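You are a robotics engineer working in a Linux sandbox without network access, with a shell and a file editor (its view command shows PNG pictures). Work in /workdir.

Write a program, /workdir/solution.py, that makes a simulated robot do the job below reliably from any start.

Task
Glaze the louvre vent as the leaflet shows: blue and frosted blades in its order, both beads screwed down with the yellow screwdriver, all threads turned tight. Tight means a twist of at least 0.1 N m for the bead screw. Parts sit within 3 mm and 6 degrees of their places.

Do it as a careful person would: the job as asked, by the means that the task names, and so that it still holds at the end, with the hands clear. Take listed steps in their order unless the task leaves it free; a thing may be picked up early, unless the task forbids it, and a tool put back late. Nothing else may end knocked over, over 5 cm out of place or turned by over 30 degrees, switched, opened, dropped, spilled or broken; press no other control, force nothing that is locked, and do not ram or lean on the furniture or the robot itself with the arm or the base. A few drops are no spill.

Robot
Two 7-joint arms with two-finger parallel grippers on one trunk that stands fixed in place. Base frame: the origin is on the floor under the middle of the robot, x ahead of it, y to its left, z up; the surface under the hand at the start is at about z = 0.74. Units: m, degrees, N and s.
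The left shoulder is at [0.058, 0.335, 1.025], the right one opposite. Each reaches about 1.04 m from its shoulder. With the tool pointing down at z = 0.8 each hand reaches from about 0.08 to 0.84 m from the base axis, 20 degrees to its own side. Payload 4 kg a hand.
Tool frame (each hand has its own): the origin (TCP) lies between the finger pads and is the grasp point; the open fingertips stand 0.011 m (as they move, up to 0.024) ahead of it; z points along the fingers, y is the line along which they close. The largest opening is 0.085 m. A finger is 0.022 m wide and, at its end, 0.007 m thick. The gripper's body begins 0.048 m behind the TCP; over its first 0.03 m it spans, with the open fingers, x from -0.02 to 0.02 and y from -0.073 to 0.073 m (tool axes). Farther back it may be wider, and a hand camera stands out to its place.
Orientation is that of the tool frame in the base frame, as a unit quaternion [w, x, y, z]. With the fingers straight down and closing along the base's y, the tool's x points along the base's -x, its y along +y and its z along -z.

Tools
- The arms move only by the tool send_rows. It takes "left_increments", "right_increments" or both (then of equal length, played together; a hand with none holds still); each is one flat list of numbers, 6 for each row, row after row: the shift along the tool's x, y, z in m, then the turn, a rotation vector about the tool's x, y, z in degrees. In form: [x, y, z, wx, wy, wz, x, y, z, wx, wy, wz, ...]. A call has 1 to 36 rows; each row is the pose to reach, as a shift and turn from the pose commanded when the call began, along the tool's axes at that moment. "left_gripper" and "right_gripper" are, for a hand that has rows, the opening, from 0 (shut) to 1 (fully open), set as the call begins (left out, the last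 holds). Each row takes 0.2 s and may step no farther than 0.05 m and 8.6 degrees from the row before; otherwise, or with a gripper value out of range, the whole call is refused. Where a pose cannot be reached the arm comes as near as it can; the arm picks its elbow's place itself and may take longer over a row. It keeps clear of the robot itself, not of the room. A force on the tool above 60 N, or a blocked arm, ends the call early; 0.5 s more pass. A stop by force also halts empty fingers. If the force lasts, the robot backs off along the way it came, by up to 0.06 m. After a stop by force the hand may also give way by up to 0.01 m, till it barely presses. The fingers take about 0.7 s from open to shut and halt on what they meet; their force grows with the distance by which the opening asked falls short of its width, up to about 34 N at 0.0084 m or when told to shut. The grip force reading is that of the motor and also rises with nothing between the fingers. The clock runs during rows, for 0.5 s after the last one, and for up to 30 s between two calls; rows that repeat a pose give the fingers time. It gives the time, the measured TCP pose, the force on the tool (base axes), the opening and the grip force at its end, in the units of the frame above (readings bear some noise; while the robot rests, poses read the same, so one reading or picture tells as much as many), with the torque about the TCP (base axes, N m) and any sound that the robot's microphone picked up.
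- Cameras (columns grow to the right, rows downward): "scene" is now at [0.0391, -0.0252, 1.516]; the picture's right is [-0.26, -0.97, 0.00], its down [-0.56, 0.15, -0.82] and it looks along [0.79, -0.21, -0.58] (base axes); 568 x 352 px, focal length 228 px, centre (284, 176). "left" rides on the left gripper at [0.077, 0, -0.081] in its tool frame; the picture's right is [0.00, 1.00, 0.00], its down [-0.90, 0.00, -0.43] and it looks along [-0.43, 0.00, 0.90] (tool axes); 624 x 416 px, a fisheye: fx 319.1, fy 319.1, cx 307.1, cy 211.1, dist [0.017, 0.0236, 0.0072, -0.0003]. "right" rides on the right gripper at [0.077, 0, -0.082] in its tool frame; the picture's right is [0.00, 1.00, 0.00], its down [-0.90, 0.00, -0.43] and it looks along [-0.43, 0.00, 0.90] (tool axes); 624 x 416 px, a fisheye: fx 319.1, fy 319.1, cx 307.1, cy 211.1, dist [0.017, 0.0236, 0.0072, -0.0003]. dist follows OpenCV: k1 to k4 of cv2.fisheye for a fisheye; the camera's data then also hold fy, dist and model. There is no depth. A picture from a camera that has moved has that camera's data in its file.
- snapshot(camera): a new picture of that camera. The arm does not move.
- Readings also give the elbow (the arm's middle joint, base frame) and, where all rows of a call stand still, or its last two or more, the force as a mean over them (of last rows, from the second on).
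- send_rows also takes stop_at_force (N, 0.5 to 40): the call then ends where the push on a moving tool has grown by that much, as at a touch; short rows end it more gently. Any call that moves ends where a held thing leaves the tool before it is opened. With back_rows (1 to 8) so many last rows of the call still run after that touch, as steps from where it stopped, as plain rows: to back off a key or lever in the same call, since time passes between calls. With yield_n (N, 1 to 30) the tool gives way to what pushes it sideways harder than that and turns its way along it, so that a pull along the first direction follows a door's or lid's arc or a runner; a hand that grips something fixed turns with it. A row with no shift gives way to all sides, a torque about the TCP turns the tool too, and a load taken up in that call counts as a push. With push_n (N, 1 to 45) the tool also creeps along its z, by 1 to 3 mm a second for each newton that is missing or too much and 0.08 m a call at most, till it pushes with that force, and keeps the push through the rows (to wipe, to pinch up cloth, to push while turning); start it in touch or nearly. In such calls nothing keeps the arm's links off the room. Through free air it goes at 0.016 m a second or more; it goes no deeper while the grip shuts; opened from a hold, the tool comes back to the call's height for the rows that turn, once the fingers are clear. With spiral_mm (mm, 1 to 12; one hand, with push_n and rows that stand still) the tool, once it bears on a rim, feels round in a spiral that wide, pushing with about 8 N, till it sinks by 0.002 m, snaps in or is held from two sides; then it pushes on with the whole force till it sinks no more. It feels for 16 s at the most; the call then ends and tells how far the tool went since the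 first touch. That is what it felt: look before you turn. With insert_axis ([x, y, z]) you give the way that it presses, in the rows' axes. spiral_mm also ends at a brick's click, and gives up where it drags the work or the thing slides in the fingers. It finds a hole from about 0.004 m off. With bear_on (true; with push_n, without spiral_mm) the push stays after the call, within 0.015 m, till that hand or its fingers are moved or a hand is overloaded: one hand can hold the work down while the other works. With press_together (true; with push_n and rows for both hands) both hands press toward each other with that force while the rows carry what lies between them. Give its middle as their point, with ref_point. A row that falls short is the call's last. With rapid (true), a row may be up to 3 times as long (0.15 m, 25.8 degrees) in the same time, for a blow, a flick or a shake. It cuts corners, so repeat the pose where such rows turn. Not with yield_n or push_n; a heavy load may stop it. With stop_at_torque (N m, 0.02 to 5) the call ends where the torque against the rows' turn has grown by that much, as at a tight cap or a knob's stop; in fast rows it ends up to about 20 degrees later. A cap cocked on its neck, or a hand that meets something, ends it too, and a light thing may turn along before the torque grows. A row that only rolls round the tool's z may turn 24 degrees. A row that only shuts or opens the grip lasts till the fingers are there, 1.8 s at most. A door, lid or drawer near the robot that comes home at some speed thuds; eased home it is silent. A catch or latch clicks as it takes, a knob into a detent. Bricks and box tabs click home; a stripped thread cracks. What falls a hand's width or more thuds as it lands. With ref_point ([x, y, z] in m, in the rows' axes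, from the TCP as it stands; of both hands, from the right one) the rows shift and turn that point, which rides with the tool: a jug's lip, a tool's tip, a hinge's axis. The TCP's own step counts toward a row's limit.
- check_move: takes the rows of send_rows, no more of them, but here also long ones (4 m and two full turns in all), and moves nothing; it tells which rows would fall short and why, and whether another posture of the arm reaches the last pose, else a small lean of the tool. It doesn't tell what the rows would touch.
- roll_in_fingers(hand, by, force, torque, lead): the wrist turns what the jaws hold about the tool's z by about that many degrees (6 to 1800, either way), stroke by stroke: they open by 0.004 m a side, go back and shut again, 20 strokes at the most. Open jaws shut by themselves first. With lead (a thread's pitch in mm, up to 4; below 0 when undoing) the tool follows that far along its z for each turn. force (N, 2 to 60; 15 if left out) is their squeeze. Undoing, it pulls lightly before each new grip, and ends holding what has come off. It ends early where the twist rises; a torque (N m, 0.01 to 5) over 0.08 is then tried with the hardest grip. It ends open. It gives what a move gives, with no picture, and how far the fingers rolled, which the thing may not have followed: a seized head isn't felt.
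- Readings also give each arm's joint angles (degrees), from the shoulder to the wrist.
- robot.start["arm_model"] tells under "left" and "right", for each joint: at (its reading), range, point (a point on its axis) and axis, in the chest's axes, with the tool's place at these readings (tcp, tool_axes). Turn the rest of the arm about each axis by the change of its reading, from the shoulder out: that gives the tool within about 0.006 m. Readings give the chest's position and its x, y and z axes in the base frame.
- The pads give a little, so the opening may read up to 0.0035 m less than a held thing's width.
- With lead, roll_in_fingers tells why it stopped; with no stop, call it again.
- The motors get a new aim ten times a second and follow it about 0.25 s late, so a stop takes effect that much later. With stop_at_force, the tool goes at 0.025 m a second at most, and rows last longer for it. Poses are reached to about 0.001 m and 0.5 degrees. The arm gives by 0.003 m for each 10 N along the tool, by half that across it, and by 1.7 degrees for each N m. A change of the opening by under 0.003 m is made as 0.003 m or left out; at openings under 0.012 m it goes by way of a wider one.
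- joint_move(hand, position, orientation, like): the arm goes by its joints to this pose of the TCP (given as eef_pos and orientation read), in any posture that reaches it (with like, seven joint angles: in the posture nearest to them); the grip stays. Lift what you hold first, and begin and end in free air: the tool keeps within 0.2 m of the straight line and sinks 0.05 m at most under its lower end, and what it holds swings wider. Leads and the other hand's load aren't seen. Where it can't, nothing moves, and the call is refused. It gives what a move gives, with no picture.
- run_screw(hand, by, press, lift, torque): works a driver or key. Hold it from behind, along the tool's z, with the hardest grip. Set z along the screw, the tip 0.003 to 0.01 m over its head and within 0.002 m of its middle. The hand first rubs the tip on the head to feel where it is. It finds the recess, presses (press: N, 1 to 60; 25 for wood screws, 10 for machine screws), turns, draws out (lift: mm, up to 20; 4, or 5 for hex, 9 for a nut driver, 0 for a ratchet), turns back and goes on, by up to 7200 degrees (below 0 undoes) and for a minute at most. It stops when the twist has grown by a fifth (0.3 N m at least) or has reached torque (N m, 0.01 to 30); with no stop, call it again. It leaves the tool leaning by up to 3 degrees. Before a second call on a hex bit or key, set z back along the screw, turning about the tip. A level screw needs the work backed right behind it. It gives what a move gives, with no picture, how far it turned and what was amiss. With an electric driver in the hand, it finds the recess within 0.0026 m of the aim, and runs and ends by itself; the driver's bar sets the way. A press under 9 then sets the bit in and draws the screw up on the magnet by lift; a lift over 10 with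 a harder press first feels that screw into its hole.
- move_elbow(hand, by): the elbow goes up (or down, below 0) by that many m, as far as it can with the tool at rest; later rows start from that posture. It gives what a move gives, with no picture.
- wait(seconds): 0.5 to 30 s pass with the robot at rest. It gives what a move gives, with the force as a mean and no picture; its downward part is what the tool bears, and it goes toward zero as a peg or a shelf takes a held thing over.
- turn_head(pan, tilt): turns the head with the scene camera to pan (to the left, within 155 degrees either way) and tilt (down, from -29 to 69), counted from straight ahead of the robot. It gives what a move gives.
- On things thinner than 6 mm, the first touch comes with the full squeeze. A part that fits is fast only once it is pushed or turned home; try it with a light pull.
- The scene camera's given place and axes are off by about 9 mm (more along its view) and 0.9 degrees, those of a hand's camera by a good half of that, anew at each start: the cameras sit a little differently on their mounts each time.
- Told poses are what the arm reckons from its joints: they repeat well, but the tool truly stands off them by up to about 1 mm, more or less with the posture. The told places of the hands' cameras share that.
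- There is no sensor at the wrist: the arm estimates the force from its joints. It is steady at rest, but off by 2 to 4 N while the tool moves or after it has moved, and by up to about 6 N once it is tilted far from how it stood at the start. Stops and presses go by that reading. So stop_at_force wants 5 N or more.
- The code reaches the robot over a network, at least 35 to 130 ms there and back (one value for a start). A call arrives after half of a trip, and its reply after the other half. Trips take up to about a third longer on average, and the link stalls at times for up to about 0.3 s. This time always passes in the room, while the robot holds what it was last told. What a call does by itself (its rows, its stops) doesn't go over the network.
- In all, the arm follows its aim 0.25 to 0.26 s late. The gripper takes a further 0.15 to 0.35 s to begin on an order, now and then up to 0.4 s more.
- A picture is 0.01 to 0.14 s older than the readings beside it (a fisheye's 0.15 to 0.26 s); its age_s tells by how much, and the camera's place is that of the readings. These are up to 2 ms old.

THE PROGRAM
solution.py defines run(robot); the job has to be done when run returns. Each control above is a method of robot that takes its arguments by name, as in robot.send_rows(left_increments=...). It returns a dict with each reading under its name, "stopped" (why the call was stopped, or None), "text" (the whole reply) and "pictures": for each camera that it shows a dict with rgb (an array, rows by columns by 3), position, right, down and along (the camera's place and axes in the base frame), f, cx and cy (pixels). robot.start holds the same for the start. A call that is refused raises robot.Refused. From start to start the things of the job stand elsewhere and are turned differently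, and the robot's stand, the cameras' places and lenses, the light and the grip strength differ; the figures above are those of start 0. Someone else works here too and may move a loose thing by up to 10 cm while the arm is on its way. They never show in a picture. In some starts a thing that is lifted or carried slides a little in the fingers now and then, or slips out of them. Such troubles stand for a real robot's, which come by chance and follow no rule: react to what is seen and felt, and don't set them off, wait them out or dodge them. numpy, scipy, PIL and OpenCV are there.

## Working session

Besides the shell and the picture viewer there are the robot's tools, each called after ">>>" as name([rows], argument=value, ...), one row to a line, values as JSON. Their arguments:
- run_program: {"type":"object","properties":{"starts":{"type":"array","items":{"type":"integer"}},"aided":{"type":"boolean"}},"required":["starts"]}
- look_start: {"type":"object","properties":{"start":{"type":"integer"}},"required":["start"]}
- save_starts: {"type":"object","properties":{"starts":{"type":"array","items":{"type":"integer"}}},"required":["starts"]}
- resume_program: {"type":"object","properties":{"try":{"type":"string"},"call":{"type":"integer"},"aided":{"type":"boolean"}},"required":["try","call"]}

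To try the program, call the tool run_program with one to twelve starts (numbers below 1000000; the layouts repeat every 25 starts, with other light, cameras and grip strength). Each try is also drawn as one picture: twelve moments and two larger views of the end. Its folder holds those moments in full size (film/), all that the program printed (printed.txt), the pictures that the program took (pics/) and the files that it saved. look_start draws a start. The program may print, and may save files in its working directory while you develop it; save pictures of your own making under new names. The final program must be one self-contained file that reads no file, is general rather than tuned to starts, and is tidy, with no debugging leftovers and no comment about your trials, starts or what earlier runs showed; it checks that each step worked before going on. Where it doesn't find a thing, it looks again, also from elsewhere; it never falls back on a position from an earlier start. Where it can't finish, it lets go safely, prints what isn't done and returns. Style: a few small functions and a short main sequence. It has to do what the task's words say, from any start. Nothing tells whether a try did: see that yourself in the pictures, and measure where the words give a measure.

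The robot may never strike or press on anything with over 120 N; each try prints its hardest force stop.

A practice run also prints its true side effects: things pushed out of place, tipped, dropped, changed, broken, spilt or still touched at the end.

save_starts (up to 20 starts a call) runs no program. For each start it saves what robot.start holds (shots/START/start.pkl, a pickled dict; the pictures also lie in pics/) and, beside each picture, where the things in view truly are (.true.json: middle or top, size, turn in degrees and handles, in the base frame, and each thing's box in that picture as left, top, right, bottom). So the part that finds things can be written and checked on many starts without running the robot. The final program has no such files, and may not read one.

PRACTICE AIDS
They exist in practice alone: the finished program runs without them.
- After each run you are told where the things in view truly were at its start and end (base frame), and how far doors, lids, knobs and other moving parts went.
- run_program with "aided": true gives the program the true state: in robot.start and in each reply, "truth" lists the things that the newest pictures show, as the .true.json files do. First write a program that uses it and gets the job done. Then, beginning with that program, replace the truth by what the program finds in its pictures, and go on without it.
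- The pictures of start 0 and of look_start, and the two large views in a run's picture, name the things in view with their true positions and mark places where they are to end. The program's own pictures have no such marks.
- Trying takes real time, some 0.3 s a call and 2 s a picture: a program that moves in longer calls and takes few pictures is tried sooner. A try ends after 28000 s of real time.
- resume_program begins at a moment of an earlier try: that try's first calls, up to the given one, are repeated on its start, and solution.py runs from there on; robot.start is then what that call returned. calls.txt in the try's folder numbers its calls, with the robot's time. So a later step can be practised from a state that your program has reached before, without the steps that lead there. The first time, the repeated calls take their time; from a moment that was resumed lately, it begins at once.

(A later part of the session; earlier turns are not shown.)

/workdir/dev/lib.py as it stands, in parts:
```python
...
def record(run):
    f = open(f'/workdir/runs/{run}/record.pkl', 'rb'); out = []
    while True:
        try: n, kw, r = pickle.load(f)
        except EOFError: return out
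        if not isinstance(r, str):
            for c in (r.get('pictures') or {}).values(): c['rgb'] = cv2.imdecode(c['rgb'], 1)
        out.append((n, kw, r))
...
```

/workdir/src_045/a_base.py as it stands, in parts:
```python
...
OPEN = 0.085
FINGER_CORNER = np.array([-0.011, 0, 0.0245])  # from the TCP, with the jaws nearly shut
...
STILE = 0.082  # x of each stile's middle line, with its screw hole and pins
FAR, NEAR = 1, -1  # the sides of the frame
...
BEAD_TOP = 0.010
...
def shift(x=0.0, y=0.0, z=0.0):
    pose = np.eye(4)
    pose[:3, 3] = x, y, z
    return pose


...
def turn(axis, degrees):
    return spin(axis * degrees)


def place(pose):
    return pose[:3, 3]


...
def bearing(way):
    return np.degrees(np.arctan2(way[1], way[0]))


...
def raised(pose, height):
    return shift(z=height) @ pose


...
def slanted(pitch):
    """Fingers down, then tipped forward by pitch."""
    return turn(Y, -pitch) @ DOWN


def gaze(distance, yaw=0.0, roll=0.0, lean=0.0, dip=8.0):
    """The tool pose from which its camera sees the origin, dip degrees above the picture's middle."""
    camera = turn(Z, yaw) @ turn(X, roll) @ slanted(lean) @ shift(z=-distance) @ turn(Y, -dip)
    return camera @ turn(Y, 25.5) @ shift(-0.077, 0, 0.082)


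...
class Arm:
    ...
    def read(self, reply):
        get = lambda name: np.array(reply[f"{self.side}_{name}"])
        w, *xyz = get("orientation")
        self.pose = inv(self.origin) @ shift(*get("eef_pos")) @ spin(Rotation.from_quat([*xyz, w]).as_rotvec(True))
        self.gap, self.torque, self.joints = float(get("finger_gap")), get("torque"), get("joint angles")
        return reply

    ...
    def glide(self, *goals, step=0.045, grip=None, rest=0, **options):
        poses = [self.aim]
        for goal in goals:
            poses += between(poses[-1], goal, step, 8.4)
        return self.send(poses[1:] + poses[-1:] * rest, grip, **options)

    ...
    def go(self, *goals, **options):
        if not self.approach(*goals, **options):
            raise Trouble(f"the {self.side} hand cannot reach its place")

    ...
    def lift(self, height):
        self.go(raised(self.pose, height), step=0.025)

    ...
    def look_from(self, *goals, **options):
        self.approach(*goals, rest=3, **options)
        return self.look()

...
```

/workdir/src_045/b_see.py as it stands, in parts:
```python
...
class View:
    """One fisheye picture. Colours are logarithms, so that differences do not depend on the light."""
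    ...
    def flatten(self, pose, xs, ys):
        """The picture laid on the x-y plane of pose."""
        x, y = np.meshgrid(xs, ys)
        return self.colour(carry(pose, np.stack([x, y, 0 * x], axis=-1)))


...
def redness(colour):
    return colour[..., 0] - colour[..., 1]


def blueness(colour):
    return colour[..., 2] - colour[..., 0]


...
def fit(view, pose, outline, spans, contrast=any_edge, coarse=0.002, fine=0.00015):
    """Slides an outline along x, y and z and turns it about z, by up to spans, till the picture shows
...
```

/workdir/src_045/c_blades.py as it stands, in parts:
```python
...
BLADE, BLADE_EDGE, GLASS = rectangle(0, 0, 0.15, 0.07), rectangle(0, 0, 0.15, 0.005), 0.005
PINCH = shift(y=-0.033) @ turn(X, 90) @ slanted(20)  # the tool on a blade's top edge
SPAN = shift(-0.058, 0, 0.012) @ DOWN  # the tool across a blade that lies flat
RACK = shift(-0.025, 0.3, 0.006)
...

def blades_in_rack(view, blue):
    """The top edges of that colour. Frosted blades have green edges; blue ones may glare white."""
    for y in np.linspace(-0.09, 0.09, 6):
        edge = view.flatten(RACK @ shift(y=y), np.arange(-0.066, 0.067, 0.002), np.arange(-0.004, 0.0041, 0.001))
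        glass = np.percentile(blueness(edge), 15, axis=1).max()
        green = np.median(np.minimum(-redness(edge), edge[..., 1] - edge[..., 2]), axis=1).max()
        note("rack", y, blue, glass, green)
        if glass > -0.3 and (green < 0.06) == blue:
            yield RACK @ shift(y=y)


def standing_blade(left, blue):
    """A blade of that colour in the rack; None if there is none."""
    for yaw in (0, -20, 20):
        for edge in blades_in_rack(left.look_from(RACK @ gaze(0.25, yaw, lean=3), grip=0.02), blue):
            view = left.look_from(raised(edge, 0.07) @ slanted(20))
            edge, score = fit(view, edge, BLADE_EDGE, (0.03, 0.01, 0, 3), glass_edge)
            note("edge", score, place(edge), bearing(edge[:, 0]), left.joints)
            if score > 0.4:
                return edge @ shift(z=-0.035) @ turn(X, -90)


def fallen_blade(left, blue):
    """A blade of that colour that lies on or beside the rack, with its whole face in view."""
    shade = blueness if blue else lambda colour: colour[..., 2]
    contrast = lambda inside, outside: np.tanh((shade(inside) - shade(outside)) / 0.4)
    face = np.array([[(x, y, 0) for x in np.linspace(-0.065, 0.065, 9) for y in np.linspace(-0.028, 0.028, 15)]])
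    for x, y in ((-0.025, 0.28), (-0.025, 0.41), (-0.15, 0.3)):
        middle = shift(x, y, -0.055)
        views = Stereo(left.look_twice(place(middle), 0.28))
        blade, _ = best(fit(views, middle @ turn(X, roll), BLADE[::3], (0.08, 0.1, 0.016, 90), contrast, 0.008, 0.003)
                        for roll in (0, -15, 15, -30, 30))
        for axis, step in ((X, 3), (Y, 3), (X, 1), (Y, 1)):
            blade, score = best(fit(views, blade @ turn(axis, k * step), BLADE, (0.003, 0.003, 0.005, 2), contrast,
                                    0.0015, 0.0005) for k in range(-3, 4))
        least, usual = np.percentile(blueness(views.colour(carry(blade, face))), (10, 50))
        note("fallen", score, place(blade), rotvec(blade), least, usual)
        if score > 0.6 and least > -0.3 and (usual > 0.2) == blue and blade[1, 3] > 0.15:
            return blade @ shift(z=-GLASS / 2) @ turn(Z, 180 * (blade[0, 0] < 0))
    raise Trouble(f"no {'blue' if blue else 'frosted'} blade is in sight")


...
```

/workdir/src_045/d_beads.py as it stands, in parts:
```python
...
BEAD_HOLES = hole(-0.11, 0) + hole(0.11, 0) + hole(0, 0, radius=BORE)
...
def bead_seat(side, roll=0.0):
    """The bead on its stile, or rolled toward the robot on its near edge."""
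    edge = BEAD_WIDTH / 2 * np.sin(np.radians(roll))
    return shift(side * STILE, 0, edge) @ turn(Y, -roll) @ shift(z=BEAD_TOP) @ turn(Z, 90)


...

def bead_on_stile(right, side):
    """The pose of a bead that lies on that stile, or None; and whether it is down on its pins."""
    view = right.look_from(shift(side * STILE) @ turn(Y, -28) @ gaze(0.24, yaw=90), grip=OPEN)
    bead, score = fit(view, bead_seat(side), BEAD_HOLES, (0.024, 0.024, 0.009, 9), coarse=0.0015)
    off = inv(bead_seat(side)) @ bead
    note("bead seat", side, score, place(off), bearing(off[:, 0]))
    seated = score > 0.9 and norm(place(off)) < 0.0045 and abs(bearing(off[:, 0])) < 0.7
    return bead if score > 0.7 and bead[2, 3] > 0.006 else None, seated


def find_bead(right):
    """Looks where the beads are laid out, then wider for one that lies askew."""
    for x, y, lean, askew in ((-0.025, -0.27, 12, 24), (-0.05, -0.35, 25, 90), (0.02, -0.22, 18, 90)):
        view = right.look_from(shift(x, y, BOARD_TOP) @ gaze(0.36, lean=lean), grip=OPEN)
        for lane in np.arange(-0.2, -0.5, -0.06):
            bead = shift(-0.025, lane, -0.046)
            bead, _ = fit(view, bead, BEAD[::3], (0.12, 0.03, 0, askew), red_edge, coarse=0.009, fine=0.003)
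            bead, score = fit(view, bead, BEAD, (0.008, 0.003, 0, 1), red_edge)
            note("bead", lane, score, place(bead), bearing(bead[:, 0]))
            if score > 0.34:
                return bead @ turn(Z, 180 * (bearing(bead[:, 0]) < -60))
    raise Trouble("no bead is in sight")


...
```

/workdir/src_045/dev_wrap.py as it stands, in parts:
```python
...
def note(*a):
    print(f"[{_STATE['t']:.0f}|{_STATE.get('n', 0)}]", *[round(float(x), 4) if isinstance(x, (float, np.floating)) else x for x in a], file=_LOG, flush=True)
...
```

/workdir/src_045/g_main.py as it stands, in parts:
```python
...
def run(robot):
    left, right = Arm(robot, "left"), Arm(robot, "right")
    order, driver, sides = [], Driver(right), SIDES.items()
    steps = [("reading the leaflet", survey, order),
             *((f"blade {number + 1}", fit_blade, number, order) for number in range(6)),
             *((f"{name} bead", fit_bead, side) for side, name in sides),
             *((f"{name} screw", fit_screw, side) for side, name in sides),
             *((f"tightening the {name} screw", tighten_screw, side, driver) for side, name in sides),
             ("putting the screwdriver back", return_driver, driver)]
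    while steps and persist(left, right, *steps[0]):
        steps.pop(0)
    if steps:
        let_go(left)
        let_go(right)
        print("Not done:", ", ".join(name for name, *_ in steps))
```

```bash
cd /workdir && cat > dev/rackf.py <<'E'
exec(open('/workdir/dev/lib.py').read())
data=pickle.load(open('/tmp/rack.pkl','rb'))
rows={}; close=[]
for d,i,p,origin,mount,edge in data:
    p=dict(p); p['rgb']=cv2.imdecode(p['rgb'],1); v=View(p,origin,mount)
    if edge is None:
        for k,y in enumerate(np.linspace(-0.09,0.09,6)):
            e=v.flatten(RACK@shift(y=y),np.arange(-0.066,0.067,0.002),np.arange(-0.004,0.0041,0.001))
            glass=np.percentile(blueness(e),15,axis=1).max()
            if glass<=-0.3: continue
            green=np.median(np.minimum(-redness(e),e[...,1]-e[...,2]),axis=1).max()
            bg=np.percentile(e[...,2]-e[...,1],85,axis=1).max()
            br=np.percentile(blueness(e),90,axis=1).max()
            w=v.flatten(RACK@shift(y=y),np.arange(-0.066,0.067,0.002),np.arange(-0.008,0.0081,0.001))
            bg2=np.median(w[...,2]-w[...,1],axis=1).max()
            rows.setdefault(k,[]).append((glass,green,bg,br,bg2,d,i))
    else:
        e=v.flatten(edge,np.arange(-0.066,0.067,0.002),[0.0])[0]
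        k=int(round((edge[1,3]-0.21)/0.036))
        close.append((k,np.percentile(e[:,2]-e[:,1],80),np.percentile(e[:,2]-e[:,1],20),np.percentile(blueness(e),80),np.median(e[:,2]-e[:,1]),d,i))
for k in range(6):
    a=np.array([r[:5] for r in rows[k]]); print(k,'blue' if k in (1,2,4) else 'frost',len(a))
    print(np.percentile(a,(0,1,5,50,95,99,100),axis=0).T)
for k in range(6):
    a=np.array([r[1:5] for r in close if r[0]==k]); print('close',k,len(a)); print(np.percentile(a,(0,5,50,95,100),axis=0).T)
E
python dev/rackf.py
```

```text
0 frost 174
[[-0.167  -0.1365 -0.1095  0.0275  0.1164  0.1443  0.1777]
 [-0.0001  0.0145  0.0695  0.1317  0.16    0.1672  0.1753]
 [-0.2225 -0.2135 -0.1844 -0.1339 -0.0652 -0.004   0.0358]
 [-0.1166 -0.1088 -0.0893  0.0519  0.1333  0.165   0.1967]
 [-0.2285 -0.2186 -0.1933 -0.1386 -0.074  -0.0065  0.0216]]
1 blue 112
[[-0.1831 -0.1513 -0.1062  0.0043  0.049   0.0745  0.1509]
 [-0.0756 -0.0664 -0.0476 -0.0075  0.0084  0.011   0.0135]
 [-0.0446 -0.0406 -0.0075  0.0317  0.098   0.1331  0.1346]
 [-0.1044 -0.0516 -0.0053  0.08    0.1964  0.2468  0.2872]
 [-0.0644 -0.0616 -0.0395  0.0125  0.0651  0.0888  0.1054]]
2 blue 353
[[-0.2973 -0.2851 -0.1128  0.0527  0.1736  0.2034  0.2374]
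 [-0.0762 -0.0716 -0.0543 -0.0317 -0.0051  0.0012  0.0057]
 [-0.1236 -0.0831  0.0539  0.1603  0.2158  0.2365  0.3335]
 [-0.1627 -0.0843  0.1811  0.3809  0.5312  0.6139  0.8502]
 [-0.0683 -0.0496 -0.0233  0.0564  0.1237  0.1477  0.304 ]]
3 frost 252
[[-0.1122 -0.1103 -0.04    0.0614  0.1502  0.1813  0.1953]
 [ 0.0614  0.0992  0.1112  0.1441  0.1728  0.1798  0.1849]
 [-0.1949 -0.1882 -0.1599 -0.1109 -0.0625 -0.0452 -0.0026]
 [-0.0714 -0.0673 -0.0051  0.0977  0.1857  0.2177  0.2312]
 [-0.224  -0.2158 -0.1786 -0.126  -0.0784 -0.0645 -0.016 ]]
4 blue 532
[[ 0.0842  0.5068  0.5527  0.684   0.7837  0.8179  0.8387]
 [-0.1316 -0.1211 -0.1099 -0.0532 -0.0157 -0.0025  0.003 ]
 [ 0.2065  0.2153  0.2445  0.2983  0.3434  0.3536  0.4104]
 [ 0.5761  0.5951  0.6213  0.7483  0.8493  0.8934  1.0023]
 [ 0.1943  0.2046  0.2263  0.2891  0.334   0.3434  0.3998]]
5 frost 488
[[-0.2997 -0.2904 -0.2412  0.0681  0.1518  0.1959  0.2099]
 [-0.1386 -0.1028 -0.0762  0.1398  0.1728  0.1813  0.1939]
 [-0.1872 -0.1679 -0.1411 -0.0719 -0.0257 -0.0165  0.0222]
 [-0.2763 -0.2635 -0.212   0.082   0.171   0.2153  0.2336]
 [-0.1488 -0.1406 -0.1147 -0.0639 -0.0202 -0.0149  0.0214]]
close 0 87
[[-0.1896 -0.1526 -0.1085 -0.0472 -0.0005]
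 [-0.2266 -0.1893 -0.1442 -0.1055 -0.0513]
 [ 0.0136  0.0704  0.1493  0.2407  0.2813]
 [-0.2034 -0.1725 -0.1336 -0.0943 -0.0425]]
close 1 82
[[ 0.2741  0.2881  0.3371  0.378   0.3901]
 [-0.0464  0.0204  0.1143  0.1804  0.2072]
 [ 0.7452  0.786   0.9359  1.0779  1.1163]
 [ 0.1925  0.253   0.3014  0.3397  0.3519]]
close 2 84
[[ 0.2671  0.2955  0.3384  0.3769  0.3886]
 [-0.0008  0.0587  0.1527  0.2136  0.2403]
 [ 0.7486  0.7907  0.9422  1.0721  1.1311]
 [ 0.2125  0.2471  0.3004  0.3462  0.3528]]
close 3 84
[[-0.203  -0.1674 -0.1231 -0.0781 -0.0627]
 [-0.2218 -0.197  -0.1479 -0.0989 -0.0963]
 [ 0.018   0.0616  0.1544  0.2368  0.2694]
 [-0.2176 -0.191  -0.1381 -0.0948 -0.0849]]
close 4 84
[[0.2741 0.295  0.3317 0.3744 0.382 ]
 [0.0803 0.1315 0.209  0.2644 0.2905]
 [0.7503 0.7957 0.9058 1.0109 1.0939]
 [0.23   0.2556 0.305  0.3506 0.3646]]
close 5 85
[[-0.2145 -0.1745 -0.1293 -0.0899 -0.0722]
 [-0.2283 -0.1976 -0.1426 -0.102  -0.0856]
 [-0.0103  0.0631  0.149   0.227   0.2681]
 [-0.2239 -0.1921 -0.1375 -0.0978 -0.0797]]
```

```bash
cd /workdir && python - <<'E'
import re,glob,numpy as np
np.set_printoptions(precision=1,suppress=True,linewidth=200)
rows=[]
for d in sorted(sum([glob.glob(f'runs/{p}_*') for p in '027 028 029 034 036 039 042 043 045'.split()],[])):
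    L=[l for l in open(d+'/notes.txt') if re.search(r'\] (holes|bead down|bead seat)',l)]
    for i,l in enumerate(L):
        if 'bead seat' in l and i and 'bead down' in L[i-1]:
            j=i-1
            while 'holes' not in L[j]: j-=1
            roll=int(re.search(r'holes (\d+)',L[j]).group(1))
            dz=float(re.search(r'down \[(.*?)\]',L[i-1]).group(1).split()[2])
            m=re.search(r'seat (-?1) (\S+) \[(.*?)\] (\S+)',l); off=np.array(m.group(3).split(),float)
            rows.append((d[5:],int(m.group(1)),roll,i-j-1,dz*1e3,float(m.group(2)),off*1e3,float(m.group(4))))
for side in (1,-1):
    a=np.array([(r[4],r[6][2],np.hypot(*r[6][:2])) for r in rows if r[1]==side]); print(side,len(a)); print(np.percentile(a,(0,5,50,90,95,99,100),axis=0).T)
for r in rows:
    if r[6][2]>2.6 or r[3]>1 or r[4]>3: print(r)
E
grep -v EXTRA runs/039_start163/notes.txt | grep -E "bead|holes" | head -30 | cut -c1-130
```

```text
1 88
[[-2.5 -0.2  1.4  2.9  3.6  4.8 10.8]
 [-8.4  0.3  1.2  1.8  2.8  4.3  4.5]
 [ 0.2  0.2  0.6  1.   1.1  1.4  1.8]]
-1 85
[[-1.4 -0.6  1.7  2.8  3.2  3.8  3.8]
 [ 0.8  0.9  1.4  1.9  2.1  2.5  4. ]
 [ 0.1  0.2  0.8  1.3  1.4  1.5  1.6]]
('027_start33', 1, 10, 2, 2.1, 0.9919, array([-0.9, -0.3,  0.5]), -0.1681)
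('028_start58', 1, 10, 12, 3.8, 0.9966, array([-0.7, -0.1,  1. ]), -0.3298)
('029_start80', 1, 8, 2, 3.9, 0.986, array([-0.5,  0.2,  1.3]), -0.1961)
('029_start80', -1, 0, 8, 3.8, 0.9911, array([-0.1,  0.3,  1.6]), -0.2521)
('029_start83', -1, 0, 2, 1.9, 0.9905, array([0.2, 1.1, 1.9]), -0.112)
('029_start92', 1, 12, 1, 1.6, 0.9893, array([0. , 0.6, 3.3]), -0.2241)
('029_start96', -1, 0, 1, 3.8, 0.9901, array([0.9, 0.9, 4. ]), -0.4419)
('036_start131', 1, 16, 2, 2.7, 0.9894, array([-0.4, -0.9,  0.3]), -0.112)
('036_start132', -1, 0, 2, 0.5, 0.9874, array([ 0.8, -0.4,  1.6]), -0.028)
('036_start147', 1, 10, 3, 0.6, 0.995, array([ 0.4, -0.2,  1. ]), -0.028)
('039_start150', -1, 0, 2, -0.3, 0.9967, array([-0.4,  0.1,  1.1]), -0.2521)
('039_start151', 1, 12, 1, 0.6, 0.9964, array([0.3, 0.3, 3.9]), -0.3081)
('039_start157', -1, 0, 1, 3.2, 0.9621, array([0.6, 0.3, 1.8]), 0.2801)
('039_start160', 1, 18, 1, 2.7, 0.9898, array([0.2, 0.8, 4.3]), -0.3361)
('039_start160', -1, 0, 1, 3.1, 0.9971, array([ 0.3, -0.3,  1.1]), -0.2241)
('039_start163', 1, 10, 15, 10.8, 0.9129, array([ 1. , -0.5, -8.4]), 0.028)
('043_start134', 1, 18, 2, 3.4, 0.9928, array([0.6, 0.3, 1.5]), -0.112)
('045_start177', 1, 8, 1, 3.7, 0.9942, array([-0.6,  0.2,  1.4]), -0.2178)
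('045_start181', 1, 16, 1, 0.1, 0.9826, array([0.5, 0.9, 4. ]), -0.1401)
('045_start181', -1, 0, 4, 2.8, 0.9768, array([0.6, 1.5, 1.2]), -0.4139)
('045_start183', 1, 12, 1, 3.2, 0.9978, array([ 0. , -0.3,  1. ]), -0.3361)
('045_start183', -1, 0, 2, 3.6, 0.9887, array([-0.3,  0.8,  2.1]), -0.112)
('045_start188', 1, 10, 1, 3.8, 0.9926, array([0.2, 0.9, 4.5]), -0.2521)
('045_start196', 1, 18, 2, 1.5, 0.998, array([-0.6, -0.5,  0.8]), -0.1401)
('045_start197', -1, 0, 1, 3.3, 0.9945, array([0.8, 0.5, 1.8]), 0.0)
[327|190] bead -0.2 0.4234 [-0.0257 -0.2154 -0.046 ] -0.0558
[329|192] bead near 0.9918 [-0.0249 -0.2154 -0.0457] 0.0562 [ -6.2  37.7 -31.8 100.7  54.9  31.5 -60.4]
[340|198] bead held 0.6377 [ 0.0004 -0.0007  0.0038] [-0.0046  2.     -0.2647]
[347|200] bead held 0.4946 [-0.0002 -0.     -0.    ] [-0. -0. -0.]
[347|200] holes 10 0.9993 [ 0.0006  0.0013 -0.0007] 0.1492
[351|203] bead down [-0.0006 -0.0008  0.0091] [-0.05 -0.04 -0.04] [ -0.1  78.7 -70.6  27.9  47.1  71.9  69.8]
[354|205] bead down [-0.0007 -0.0012  0.0077] [-0.02 -0.26 -0.17] [ -1.1  78.7 -70.6  29.6  46.5  70.5  69.7]
[356|207] bead down [0.0005 0.0015 0.0108] [ 0.2  -0.12  0.02] [ -0.6  78.6 -70.3  28.7  46.1  70.8  70. ]
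[359|209] bead down [-0.0011 -0.0009  0.0058] [ 0.17 -0.08  0.02] [ -1.3  78.4 -69.6  30.6  46.1  69.6  68.9]
[362|211] bead down [0.0018 0.0017 0.0113] [-0.12  0.16 -0.06] [  0.7  78.8 -69.4  25.9  45.3  72.5  71. ]
[364|213] bead down [-0.0007 -0.0013  0.0056] [-0.11  0.1  -0.22] [ -1.2  78.5 -69.1  30.1  45.1  69.7  69.9]
[366|215] bead down [-0.0018  0.0014  0.0103] [ 0.1   0.08 -0.02] [ -1.   78.1 -68.8  30.1  44.6  69.9  69.8]
[369|217] bead down [ 0.0007 -0.0014  0.0106] [ 0.19  0.   -0.14] [ -0.4  78.3 -68.4  28.2  44.1  71.   70.3]
[372|219] bead down [0.0013 0.0021 0.0107] [ 0.14  0.04 -0.08] [  0.4  78.2 -67.8  27.2  44.   71.3  70.8]
[374|221] bead down [-0.0006 -0.0019  0.0057] [ 0.07  0.   -0.09] [ -1.1  78.1 -67.5  30.2  43.7  69.5  70.1]
[376|223] bead down [0.0007 0.0008 0.0106] [-0.01 -0.06  0.03] [  0.3  78.1 -67.2  27.2  43.   71.5  70.8]
[379|225] bead down [-0.0013 -0.002   0.007 ] [ 0.32 -0.12 -0.1 ] [ -1.1  77.9 -66.9  29.9  42.6  69.7  70.9]
[381|227] bead down [-0.0015  0.0022  0.0103] [ 0.01 -0.06 -0.12] [ -0.3  77.5 -66.2  29.7  42.6  69.8  69.9]
[384|229] bead down [ 0.0006 -0.0024  0.0099] [-0.15 -0.36 -0.25] [ -0.1  78.  -66.2  27.5  41.8  71.2  71.2]
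[386|231] bead down [0.0015 0.0027 0.0108] [-0.08 -0.11 -0.13] [  0.2  77.8 -65.9  27.8  41.6  70.4  71. ]
[386|231] TROUBLE far bead the bead does not go onto its pins
[415|247] bead seat 1 0.9129 [ 0.001  -0.0005 -0.0084] 0.028
[420|249] bead -0.2 0.4248 [-0.0246 -0.2157 -0.046 ] 0.4186
[422|251] bead near 0.9919 [-0.0245 -0.2156 -0.0459] 0.1945 [ -7.   38.1 -32.7 100.1  54.6  32.1 -59.3]
[432|257] bead held 0.6098 [ 0.0004 -0.0009  0.0005] [ 0.0607 -5.9998 -1.1578]
[437|259] bead held 0.5651 [0.0001 0.     0.    ] [ 0.  0. -0.]
[437|259] holes 12 0.9988 [ 0.001   0.0012 -0.0004] 0.1492
[441|262] bead down [ 0.0005 -0.0006 -0.0025] [ 0.27 -0.21 -0.14] [  2.7  76.  -65.5  30.3  50.8  71.1  64.6]
[445|266] bead seat 1 0.9905 [-0.0004 -0.0002  0.0007] -0.056
[453|272] bead -0.2 0.2007 [-0.0392 -0.1655 -0.046 ] 16.5094
```

```bash
cd /workdir && for r in 045_start181 039_start160 039_start151 029_start92 029_start96 045_start175; do echo $r; grep -E "bead seat|aim left|screw in|bead down" runs/$r/notes.txt | cut -c1-120; grep -m1 " see " runs/$r/notes.txt | cut -c1-70; done; python dev/crop.py 2>&1 | head -5; cat dev/crop.py
```

```text
045_start181
[357|199] bead down [-0.0003  0.0006  0.0001] [0.   0.24 0.14] [ -6.8  79.3 -69.2  25.2  45.6  70.2  80.7]
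[362|203] bead seat 1 0.9826 [0.0005 0.0009 0.004 ] -0.1401
[392|222] bead down [-0.0005  0.001   0.0074] [ 0.1  -0.07  0.23] [-20.   72.  -70.1  58.3  41.2  70.   61.8]
[394|224] bead down [0.0004 0.0002 0.0086] [0.12 0.08 0.45] [-20.   71.9 -69.9  58.   40.9  70.2  62.2]
[396|226] bead down [0.0003 0.0002 0.0086] [0.31 0.06 0.39] [-20.   71.8 -69.7  58.1  40.6  69.9  62.3]
[399|228] bead down [-0.0017 -0.0002  0.0028] [0.23 0.13 0.22] [-20.2  71.7 -69.   59.3  40.5  68.7  61.7]
[404|232] bead seat -1 0.9768 [0.0006 0.0015 0.0012] -0.4139
[441|258] aim left 0.9445 [0.0818 0.     0.0132] 0.67 [0.0848 0.     0.0166] [  4.5  67.   -5.7  63.  -92.8  50.1  46. ]
[448|264] screw in [-0.001   0.0074  0.    ]
[506|295] aim left 0.9722 [-0.081  0.     0.01 ] 0.5771 [-0.0796  0.      0.0184] [   5.7   53.6   -5.7  102.7 -115.2   
[513|301] screw in [-0.0006  0.0076  0.    ]
[573|324] see 46 0.8874 [-0.8  8.4] [0.8 3.6] [-169.    0.   23.   82.
039_start160
[332|199] bead down [-0.0009  0.0002  0.0027] [ 0.11  0.37 -0.06] [ -4.7  78.7 -68.7  29.7  47.   64.7  76.2]
[336|203] bead seat 1 0.9898 [0.0002 0.0008 0.0043] -0.3361
[365|222] bead down [0.     0.0005 0.0031] [0.12 0.56 0.15] [-15.1  71.9 -68.8  57.8  41.4  67.7  57.7]
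[369|226] bead seat -1 0.9971 [ 0.0003 -0.0003  0.0011] -0.2241
[401|249] aim left 0.9491 [0.0813 0.     0.0139] 0.6316 [0.0842 0.     0.0168] [  1.5  66.4  -2.1  64.2 -92.5  55.6  46.
[408|255] screw in [-0.0006  0.0082 -0.    ]
[441|279] aim left 0.9716 [-0.0803  0.      0.0096] 0.6991 [-0.0768  0.      0.0176] [   3.    52.7   -0.7  104.  -110.5
[446|285] screw in [-0.0002  0.0068  0.    ]
[492|304] see 46 0.8411 [-0.6  8.4] [2.6 1.6] [-169.    0.   23.   82.
039_start151
[356|207] bead down [-0.      0.0004  0.0006] [ 0.46  0.25 -0.07] [  4.2  78.2 -69.1  28.7  49.1  68.4  65.3]
[361|211] bead seat 1 0.9964 [0.0003 0.0003 0.0039] -0.3081
[392|230] bead down [0.0005 0.0001 0.0008] [0.18 0.22 0.06] [-10.7  72.2 -72.3  67.4  46.1  59.3  44.9]
[397|234] bead seat -1 0.9964 [ 0.0002 -0.0002  0.0011] -0.3081
[474|288] aim left 0.8618 [0.0817 0.     0.0128] 0.6169 [0.084  0.0001 0.0166] [ -3.3  61.5   7.6  77.3 -96.   69.   54.
[481|294] screw in [-0.0006  0.0064 -0.    ]
[539|323] aim left 0.8956 [-0.081   0.      0.0093] 0.5618 [-0.0798  0.0001  0.0184] [  -3.    51.    10.3  113.  -102.6
[546|329] screw in [-0.0006  0.0068  0.    ]
[599|350] see 46 0.7509 [-1.2  6.8] [-0.4  3.8] [-169.    0.   23.   8
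029_start92
[333|189] bead down [-0.0007  0.0007  0.0016] [-0.44 -0.05  0.22] [  2.9  78.9 -71.1  29.8  49.4  67.6  66.2]
[337|193] bead seat 1 0.9893 [0.     0.0006 0.0033] -0.2241
[370|212] bead down [-0.0002  0.0001  0.0025] [-0.2   0.11  0.35] [ -8.   71.  -70.5  65.3  46.5  61.7  43.9]
[375|216] bead seat -1 0.9934 [ 0.001  -0.0006  0.0008] -0.056
[417|245] aim left 0.883 [0.082 0.    0.013] 0.6489 [0.0846 0.     0.017 ] [ -2.7  61.5   8.6  77.5 -96.8  69.8  54.1]
[424|251] screw in [-0.0014  0.0074  0.    ]
[465|279] aim left 0.8945 [-0.0805  0.      0.0092] 0.6806 [-0.0808  0.      0.0164] [  -2.1   50.8   11.3  113.2 -103.1
[472|285] screw in [-0.0012  0.0064  0.    ]
[520|304] see 46 0.6658 [-2.  8.] [1.8 1.6] [-169.    0.   23.   82.  
029_start96
[349|202] bead down [0.0002 0.0007 0.0021] [-0.38  0.02  0.22] [ -4.9  79.  -68.3  29.4  45.4  64.3  77. ]
[353|206] bead seat 1 0.991 [ 0.0004 -0.0005  0.0004] -0.028
[382|228] bead seat -1 0.9209 [-0.0005  0.0001 -0.0095] 0.028
[410|243] bead down [-0.0009  0.0003  0.0038] [0.12 0.36 0.23] [-14.3  71.8 -68.7  57.   41.6  68.8  58.2]
[414|247] bead seat -1 0.9901 [0.0009 0.0009 0.004 ] -0.4419
[450|273] aim left 0.9481 [0.0836 0.     0.0093] 0.6687 [0.083  0.     0.0174] [  1.5  66.2  -2.1  64.5 -92.5  55.7  45.
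[456|279] screw in [-0.0012  0.0074  0.    ]
[507|308] aim left 0.9493 [-0.0817  0.      0.0137] 0.4825 [-0.0802 -0.      0.016 ] [   2.5   52.7   -1.   103.5 -109.1
[516|316] screw in [-0.0014  0.0082  0.    ]
[570|337] see 46 0.9125 [-1.2  7.2] [2.  3.6] [-169.    0.   23.   82.
045_start175
[345|199] bead down [0.0005 0.0003 0.0016] [-0.03  0.21  0.19] [ -4.1  78.9 -70.5  27.5  45.4  75.1  72.8]
[350|203] bead seat 1 0.9812 [-0.0004  0.      0.0014] -0.084
[381|222] bead down [0.0003 0.0007 0.0018] [ 0.38 -0.03  0.14] [-20.2  69.5 -71.2  72.3  44.3  61.6  50.3]
[385|226] bead seat -1 0.9762 [0.0007 0.0007 0.0018] 0.1401
[415|244] screw in None
[423|250] screw in None
[485|296] aim left 0.9737 [0.0823 0.     0.0098] 0.5882 [0.0822 0.     0.0164] [   6.8   60.9    7.6   79.  -104.4   62.
[492|302] screw in [-0.0004  0.0072  0.    ]
[590|351] aim left 0.9832 [-0.0818  0.      0.0092] 0.5415 [-0.0806  0.      0.0178] [   1.    50.6   -4.3  114.3 -114.7
[596|357] screw in [-0.0006  0.007   0.    ]
[656|380] see 46 0.7979 [-0.   6.6] [1.8 3.4] [-169.    0.   23.   82.
Traceback (most recent call last):
  File "/workdir/dev/crop.py", line 8, in <module>
    tile(ims,int(sys.argv[1]))
                 ~~~~~~~~^^^
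IndexError: list index out of range
exec(open('/workdir/dev/lib.py').read())
ims=[]
for a in sys.argv[2:]:
    run,idx=a.split(':'); rec=record(run); pics=[(i,p) for i,x in enumerate(rec) if not isinstance(x[2],str) and x[0]=='snapshot' for p in x[2]['pictures'].values()]
    for k in idx.split(','):
        k=int(k); i,p=[q for q in pics if q[0]<=k][-1]
        im=cv2.resize(p['rgb'][130:290,230:390],None,fx=2,fy=2,interpolation=cv2.INTER_CUBIC); cv2.putText(im,f'{run} {i}',(3,14),0,0.5,(255,0,0)); ims.append(im)
tile(ims,int(sys.argv[1]))
```

```bash
cd /workdir && python - <<'E'
p='src/c_blades.py'; s=open(p).read()
a=s.index('def blades_in_rack'); b=s.index('def fallen_blade')
s=s[:a]+'''def blades_in_rack(view, blue):
    """Their top edges, first those that seem to have that colour: frosted blades have green edges."""
    edges = []
    for y in np.linspace(-0.09, 0.09, 6):
        edge = view.flatten(RACK @ shift(y=y), ALONG_EDGE, np.arange(-0.004, 0.0041, 0.001))
        glass = np.percentile(blueness(edge), 15, axis=1).max()
        green = np.median(np.minimum(-redness(edge), edge[..., 1] - edge[..., 2]), axis=1).max()
        note("rack", y, blue, glass, green)
        if glass > -0.3:
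            edges.append(((green > 0.04) == blue, y))
    return [RACK @ shift(y=y) for _, y in sorted(edges)]


def standing_blade(left, blue):
    """A blade of that colour in the rack, or None. From afar an edge may glare white, so a close look decides."""
    for yaw in (0, -20, 20):
        for edge in blades_in_rack(left.look_from(RACK @ gaze(0.25, yaw, lean=3), grip=0.02), blue):
            view = left.look_from(raised(edge, 0.07) @ slanted(20))
            edge, score = fit(view, edge, BLADE_EDGE, (0.03, 0.01, 0, 3), glass_edge)
            shade = np.nanpercentile(blueness(view.flatten(edge, ALONG_EDGE, [0.0])), 80)
            note("edge", score, place(edge), bearing(edge[:, 0]), shade, left.joints)
            if score > 0.4 and (shade > 0.5) == blue:
                return edge @ shift(z=-0.035) @ turn(X, -90)


'''+s[b:]
s=s.replace('''PINCH = shift(y=-0.033)''','''ALONG_EDGE = np.arange(-0.066, 0.067, 0.002)
PINCH = shift(y=-0.033)''')
open(p,'w').write(s)
p='src/d_beads.py'; s=open(p).read()
a=s.index('def bead_on_stile'); b=s.index('def find_bead')
s=s[:a]+'''def press_bead(right, side):
    """Pushes a bead that hangs on its pins down with the shut fingers."""
    tool = shift(side * STILE, -0.015, BEAD_TOP) @ slanted(38) @ shift(*-FINGER_CORNER)
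    right.go(raised(tool, 0.08), raised(tool, 0.015), grip=0)
    right.glide(raised(tool, -0.005), step=0.003, stop_at_force=12)
    note("pressed", place(right.pose) - place(tool))
    right.lift(0.06)


def bead_on_stile(right, side, may_press=True):
    """The pose of a bead that lies on that stile, or None; and whether it is down on its pins."""
    view = right.look_from(shift(side * STILE) @ turn(Y, -28) @ gaze(0.24, yaw=90), grip=OPEN)
    bead, score = fit(view, bead_seat(side), BEAD_HOLES, (0.024, 0.024, 0.009, 9), coarse=0.0015)
    off = inv(bead_seat(side)) @ bead
    note("bead seat", side, score, place(off), bearing(off[:, 0]))
    in_line = score > 0.9 and norm(off[:2, 3]) < 0.003 and abs(bearing(off[:, 0])) < 0.7
    if in_line and may_press and off[2, 3] > 0.0027:
        press_bead(right, side)
        return bead_on_stile(right, side, False)
    return bead if score > 0.7 and bead[2, 3] > 0.006 else None, in_line and abs(off[2, 3]) < 0.005


'''+s[b:]
open(p,'w').write(s)
s=open('src/g_main.py').read()
s=s.replace('''             *((f"{name} screw", fit_screw, side) for side, name in sides),
             *((f"tightening the {name} screw", tighten_screw, side, driver) for side, name in sides),
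             ("putting the screwdriver back", return_driver, driver)]''','''             ("press", lambda l, r, a: (press_bead(r, NEAR), bead_on_stile(r, NEAR)))]''')
open('src/t_beads.py','w').write(s)
E
./b.sh "('045_start188',203)" t_beads.py; sed -n '200,206p' runs/045_start188/calls.txt
```

```text
200 353.3 s send_rows
201 354.5 s send_rows
202 356.4 s send_rows
203 356.5 s snapshot
204 359.3 s send_rows
205 360.7 s joint_move
206 362.7 s send_rows
```

>>> resume_program(try="045_start188", call=203)

```text
start 188: the program ran to its end; ended at 444 s after 34 calls; force stops 0; side effects: none; picture: runs/046_start188/film.png
truly, at the start (base frame, m): blue blade middle [0.695, 0.246, 0.79], turned -90.0 degrees; frosted blade middle [0.695, 0.21, 0.79], turned -90.0 degrees; frosted blade middle [0.695, 0.318, 0.79], turned -90.0 degrees; blue blade middle [0.695, 0.282, 0.79], turned -90.0 degrees; frosted blade middle [0.695, 0.39, 0.79], turned -90.0 degrees; blue blade middle [0.695, 0.354, 0.79], turned -90.0 degrees; glazing bead middle [0.695, -0.215, 0.768], turned 0.0 degrees; glazing bead middle [0.695, -0.275, 0.768], turned 0.0 degrees; bead screw middle [0.679, -0.41, 0.764], turned 162.0 degrees; bead screw middle [0.52, -0.387, 0.744], turned 127.0 degrees; louvre frame middle [0.72, 0.0, 0.79], turned -90.0 degrees; louvre job board middle [0.695, 0.0, 0.755], turned -90.0 degrees
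truly, at the end (base frame, m): blue blade middle [0.72, 0.1, 0.789], turned 90.0 degrees; frosted blade middle [0.72, 0.06, 0.789], turned 90.0 degrees; frosted blade middle [0.72, 0.02, 0.789], turned 90.0 degrees; blue blade middle [0.719, -0.02, 0.789], turned 90.0 degrees; frosted blade middle [0.719, -0.06, 0.789], turned 90.0 degrees; blue blade middle [0.72, -0.1, 0.789], turned 90.0 degrees; glazing bead middle [0.801, -0.001, 0.828], turned 91.0 degrees; glazing bead middle [0.638, -0.001, 0.824], turned 90.0 degrees; bead screw middle [0.679, -0.41, 0.764], turned 162.0 degrees; bead screw middle [0.52, -0.387, 0.744], turned 127.0 degrees; louvre frame middle [0.72, 0.0, 0.79], turned -90.0 degrees; louvre job board middle [0.695, 0.0, 0.755], turned -90.0 degrees; cross screwdriver middle [0.74, -0.36, 0.77], turned 0.0 degrees
```

```bash
cd /workdir; grep -v EXTRA runs/046_start188/notes.txt | sed -n '/bead down/,$p' | cut -c1-160; grep -E "edge" runs/046_start188/notes.txt | cut -c1-80;  python - <<'E'
exec(open('/workdir/dev/lib.py').read())
R=record('046_start188')
for i in range(197,212):
    n,kw,r=R[i]
    if isinstance(r,str) or n=='snapshot': continue
    print(i,n, r.get('right_eef_pos'), r.get('right_finger_gap'), r.get('right_contact_force'), (r.get('stopped') or '')[:40], [r[k] for k in r if 'sound' in k or 'heard' in k])
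E
python dev/last.py 2 046_start188:203,209,-1,-2
```

```text
[352|199] bead down [-0.0002 -0.0001  0.0038] [-0.32  0.   -0.15] [ -1.6  79.2 -73.8  30.6  50.3  71.   68.5]
[356|203] bead seat 1 0.9926 [0.0002 0.0009 0.0045] -0.2521
[392|205] pressed [0.0004 0.0004 0.003 ]
[393|206] MISS right [ 0.0049 -0.0005 -0.007 ] [0.1065 0.4711 0.0367] [ 16.   58.3 -34.6  57.5  65.9  49.5 -63.8]
[397|209] bead seat 1 0.9937 [0.0001 0.0011 0.0046] -0.3018
[405|215] bead -0.2 0.2024 [-0.0431 -0.1717 -0.046 ] 15.0954
[405|215] bead -0.26 0.5298 [-0.0277 -0.2743 -0.046 ] -0.0558
[407|217] bead near 0.9896 [-0.0275 -0.2747 -0.045 ] -0.0278 [-16.   37.5 -34.9 102.6  54.9  29.8 -53.4]
[417|223] bead held 0.8924 [-0.0001 -0.0018  0.0002] [-0.0023  1.     -0.2677]
[423|225] bead held 0.704 [-0.0001  0.      0.    ] [-0.  0.  0.]
[423|225] holes 0 0.9995 [0.0007 0.0001 0.0024] -0.0735
[427|228] STOP stopped in row 6 (right hand): the force on the tool changed by as much as was asked; the commanded pose now l
[427|228] bead down [0.     0.0002 0.0023] [-0.55 -0.07 -0.25] [-14.8  71.  -72.4  69.5  46.7  62.1  46.8]
[433|232] bead seat -1 0.9824 [0.0002 0.001  0.0018] -0.1681
[439|234] pressed [ 0.0002 -0.0001 -0.0004]
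[444|237] bead seat -1 0.9798 [0.0004 0.0012 0.0019] -0.1681
[444|237] end wall 16:10:32 cpu 39.7539
[120|46] edge 0.7661 [-0.0243  0.2456  0.006 ] 0.056 0.9124 [ 33.4  44.9  44.5  
[154|69] edge 0.6382 [-0.0243  0.2093  0.006 ] -0.056 0.137 [ 36.4  45.4  43.5  
[187|92] edge 0.6283 [-0.0245  0.3173  0.006 ] 0.056 0.1245 [ 23.7  42.8  39.6  
[222|115] edge 0.771 [-0.0246  0.2816  0.006 ] 0.0 0.8576 [ 26.3  42.5  37.3  84
[257|138] edge 0.6533 [-0.024   0.3893  0.006 ] -0.056 0.1132 [ 10.9  41.4  30.9
[290|161] edge 0.8102 [-0.0245  0.3533  0.006 ] 0.056 0.8335 [ 13.9  40.6  29.1 
197 send_rows [0.7968, -0.0642, 0.8721] 0.0279 [-0.9, 0.7, 0.0]  []
198 send_rows [0.7969, -0.0649, 0.8608] 0.0279 [0.5, 0.7, -1.4]  []
199 send_rows [0.7964, -0.0643, 0.8508] 0.0279 [-1.4, 0.6, 1.7] stopped in row 6 (right hand): the force []
200 send_rows [0.7963, -0.0642, 0.8506] 0.0401 [-1.6, 0.4, 1.1]  []
201 send_rows [0.7901, -0.0824, 0.8852] 0.0401 [-1.0, -0.2, -0.5]  []
202 send_rows [0.7376, -0.0504, 0.9422] 0.0851 [-0.7, 1.2, 0.0]  []
204 send_rows [0.796, -0.015, 0.8705] 0.0 [-0.6, 1.5, 2.4]  []
205 send_rows [0.7964, -0.0156, 0.8581] 0.0 [-3.0, -0.3, 11.0]  []
206 send_rows [0.7968, -0.0161, 0.9096] 0.0 [0.0, 1.9, -0.1]  []
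207 send_rows [0.7967, -0.0154, 0.9183] 0.0 [-1.7, 2.1, 0.0]  []
208 send_rows [0.7373, -0.0497, 0.9413] 0.0851 [0.0, 1.4, 0.8]  []
210 send_rows [0.7373, -0.0497, 0.9414] 0.0851 [0.0, 1.4, 0.8]  []
211 joint_move [0.7373, -0.0497, 0.9414] 0.0851 [0.0, 1.5, 0.9]  []
```

View /workdir/pics/b.png

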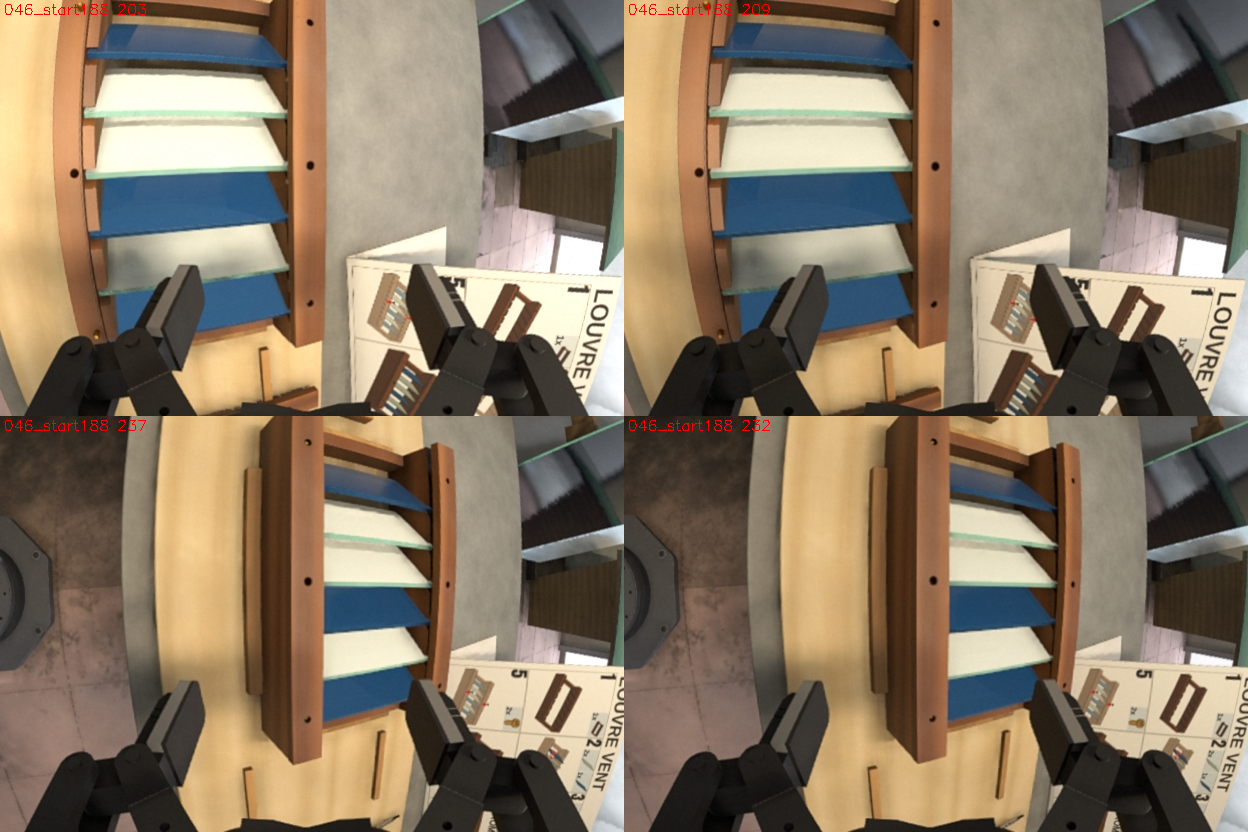

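```bash
cd /workdir && python - <<'E'
p='src/d_beads.py'; s=open(p).read()
a=s.index('def press_bead'); b=s.index('def bead_on_stile')
s=s[:a]+'''def press_bead(right, side):
    """With the shut fingers, presses and rubs a bead that rests on the tip of a pin."""
    tool = shift(side * STILE, -0.015, BEAD_TOP) @ slanted(38) @ shift(*-FINGER_CORNER)
    right.go(raised(tool, 0.08), raised(tool, 0.015), grip=0)
    right.glide(raised(tool, -0.003), step=0.003, stop_at_force=12)
    note("pressed", place(right.pose) - place(tool))
    right.glide(*(shift(dx, 0, -0.001) @ tool for dx in (0.002, -0.002, 0.004, -0.004, 0)), step=0.001)
    note("rubbed", place(right.pose) - place(tool))
    right.glide(raised(tool, 0.06))


'''+s[b:]
open(p,'w').write(s)
s=open('src/t_beads.py').read()
s=s.replace('''             *((f"{name} bead", fit_bead, side) for side, name in sides),
             ("press", lambda l, r, a: (press_bead(r, NEAR), bead_on_stile(r, NEAR)))]''','''             ("far bead", fit_bead, FAR)]''')
open('src/t_beads.py','w').write(s)
E
./b.sh "('045_start188',203)" t_beads.py
```

```text
(no output)
```

>>> resume_program(try="045_start188", call=203)

```text
start 188: the program ran to its end; ended at 403 s after 6 calls; force stops 0; side effects: none; picture: runs/047_start188/film.png
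truly, at the start (base frame, m): blue blade middle [0.695, 0.246, 0.79], turned -90.0 degrees; frosted blade middle [0.695, 0.21, 0.79], turned -90.0 degrees; frosted blade middle [0.695, 0.318, 0.79], turned -90.0 degrees; blue blade middle [0.695, 0.282, 0.79], turned -90.0 degrees; frosted blade middle [0.695, 0.39, 0.79], turned -90.0 degrees; blue blade middle [0.695, 0.354, 0.79], turned -90.0 degrees; glazing bead middle [0.695, -0.215, 0.768], turned 0.0 degrees; glazing bead middle [0.695, -0.275, 0.768], turned 0.0 degrees; bead screw middle [0.679, -0.41, 0.764], turned 162.0 degrees; bead screw middle [0.52, -0.387, 0.744], turned 127.0 degrees; louvre frame middle [0.72, 0.0, 0.79], turned -90.0 degrees; louvre job board middle [0.695, 0.0, 0.755], turned -90.0 degrees
truly, at the end (base frame, m): blue blade middle [0.72, 0.1, 0.789], turned 90.0 degrees; frosted blade middle [0.72, 0.06, 0.789], turned 90.0 degrees; frosted blade middle [0.72, 0.02, 0.789], turned 90.0 degrees; blue blade middle [0.719, -0.02, 0.789], turned 90.0 degrees; frosted blade middle [0.719, -0.06, 0.789], turned 90.0 degrees; blue blade middle [0.72, -0.1, 0.789], turned 90.0 degrees; glazing bead middle [0.802, -0.001, 0.824], turned 90.0 degrees; glazing bead middle [0.695, -0.275, 0.768], turned 0.0 degrees; bead screw middle [0.52, -0.387, 0.744], turned 127.0 degrees; louvre frame middle [0.72, 0.0, 0.79], turned -90.0 degrees; louvre job board middle [0.695, 0.0, 0.755], turned -90.0 degrees; cross screwdriver middle [0.74, -0.36, 0.77], turned 0.0 degrees; louvre leaflet middle [1.013, -0.309, 0.873], turned -85.0 degrees
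```

```bash
cd /workdir; grep -v EXTRA runs/047_start188/notes.txt | sed -n '/bead down/,$p' | cut -c1-160
```

```text
[352|199] bead down [-0.0002 -0.0001  0.0038] [-0.32  0.   -0.15] [ -1.6  79.2 -73.8  30.6  50.3  71.   68.5]
[356|203] bead seat 1 0.9926 [0.0002 0.0009 0.0045] -0.2521
[392|205] pressed [-0.0001  0.0012  0.0029]
[398|206] rubbed [-0.0015  0.0004 -0.0003]
[403|209] bead seat 1 0.9928 [-0.0005 -0.0006  0.0013] -0.1401
[403|209] end wall 16:13:51 cpu 34.6329
```

```bash
cd /workdir && ls shots | sort -n | tr '\n' ' '; cat > dev/expo.py <<'E'
exec(open('/workdir/dev/lib.py').read())
import re
out=[]
for d in sorted(sum([glob.glob(f'/workdir/runs/{p}_*') for p in '027 028 029 034 036 039 045'.split()],[])):
    f=open(d+'/record.pkl','rb'); rec=[pickle.load(f) for _ in range(45)]
    row=[]
    for side in ('left','right'):
        st=cv2.imdecode(rec[0][2]['pictures'][side]['rgb'],1)
        ps=[r['pictures'][side] for n,kw,r in rec if n=='snapshot' and side in r['pictures']]
        im=cv2.imdecode(ps[0 if side=='left' else 1]['rgb'],1)[100:260,200:420].reshape(-1,3)
        row+=[*np.percentile(im,80,axis=0).astype(int), int(np.percentile(st[:300].mean(axis=2),90))]
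    out.append((d[14:],*row))
for key,name in ((2,'left'),(6,'right')):
    o=sorted(out,key=lambda r:r[key]); print(name)
    for r in o[:5]+o[len(o)//2:len(o)//2+1]+o[-8:]: print('  ',r[0],*r[1:5],'|',*r[5:])
E
python dev/expo.py
```

```text
0 1 2 3 4 5 6 7 8 9 10 11 12 13 14 15 16 17 18 19 20 21 22 23 24 left
   039_start160 158 129 85 149 | 175 142 93 169
   029_start77 157 133 93 137 | 227 186 131 208
   045_start197 173 139 93 157 | 231 196 137 160
   034_start120 171 140 101 139 | 158 129 93 147
   028_start56 169 145 104 165 | 174 153 110 162
   028_start66 209 173 116 151 | 193 160 106 183
   039_start163 247 204 147 206 | 235 211 160 196
   045_start182 236 205 160 219 | 234 194 137 195
   039_start151 255 211 146 207 | 215 177 126 142
   036_start136 255 215 148 186 | 230 193 136 178
   039_start165 241 215 162 196 | 249 222 165 185
   036_start126 255 234 173 209 | 240 215 161 225
   036_start141 255 234 155 215 | 206 173 118 197
   045_start179 255 252 191 218 | 224 200 152 202
right
   039_start157 178 145 101 131 | 112 89 61 95
   034_start120 171 140 101 139 | 158 129 93 147
   039_start160 158 129 85 149 | 175 142 93 169
   034_start105 243 203 150 199 | 171 145 107 144
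   027_start28 186 158 110 148 | 181 150 102 164
   039_start174 212 168 112 157 | 231 181 119 165
   045_start183 201 170 117 175 | 245 209 149 218
   039_start163 247 204 147 206 | 235 211 160 196
   028_start51 232 196 144 180 | 246 212 155 197
   045_start188 229 192 130 179 | 249 214 150 206
   036_start126 255 234 173 209 | 240 215 161 225
   039_start165 241 215 162 196 | 249 222 165 185
   027_start45 219 191 133 195 | 255 229 160 222
   029_start83 222 185 127 180 | 255 239 171 220
```

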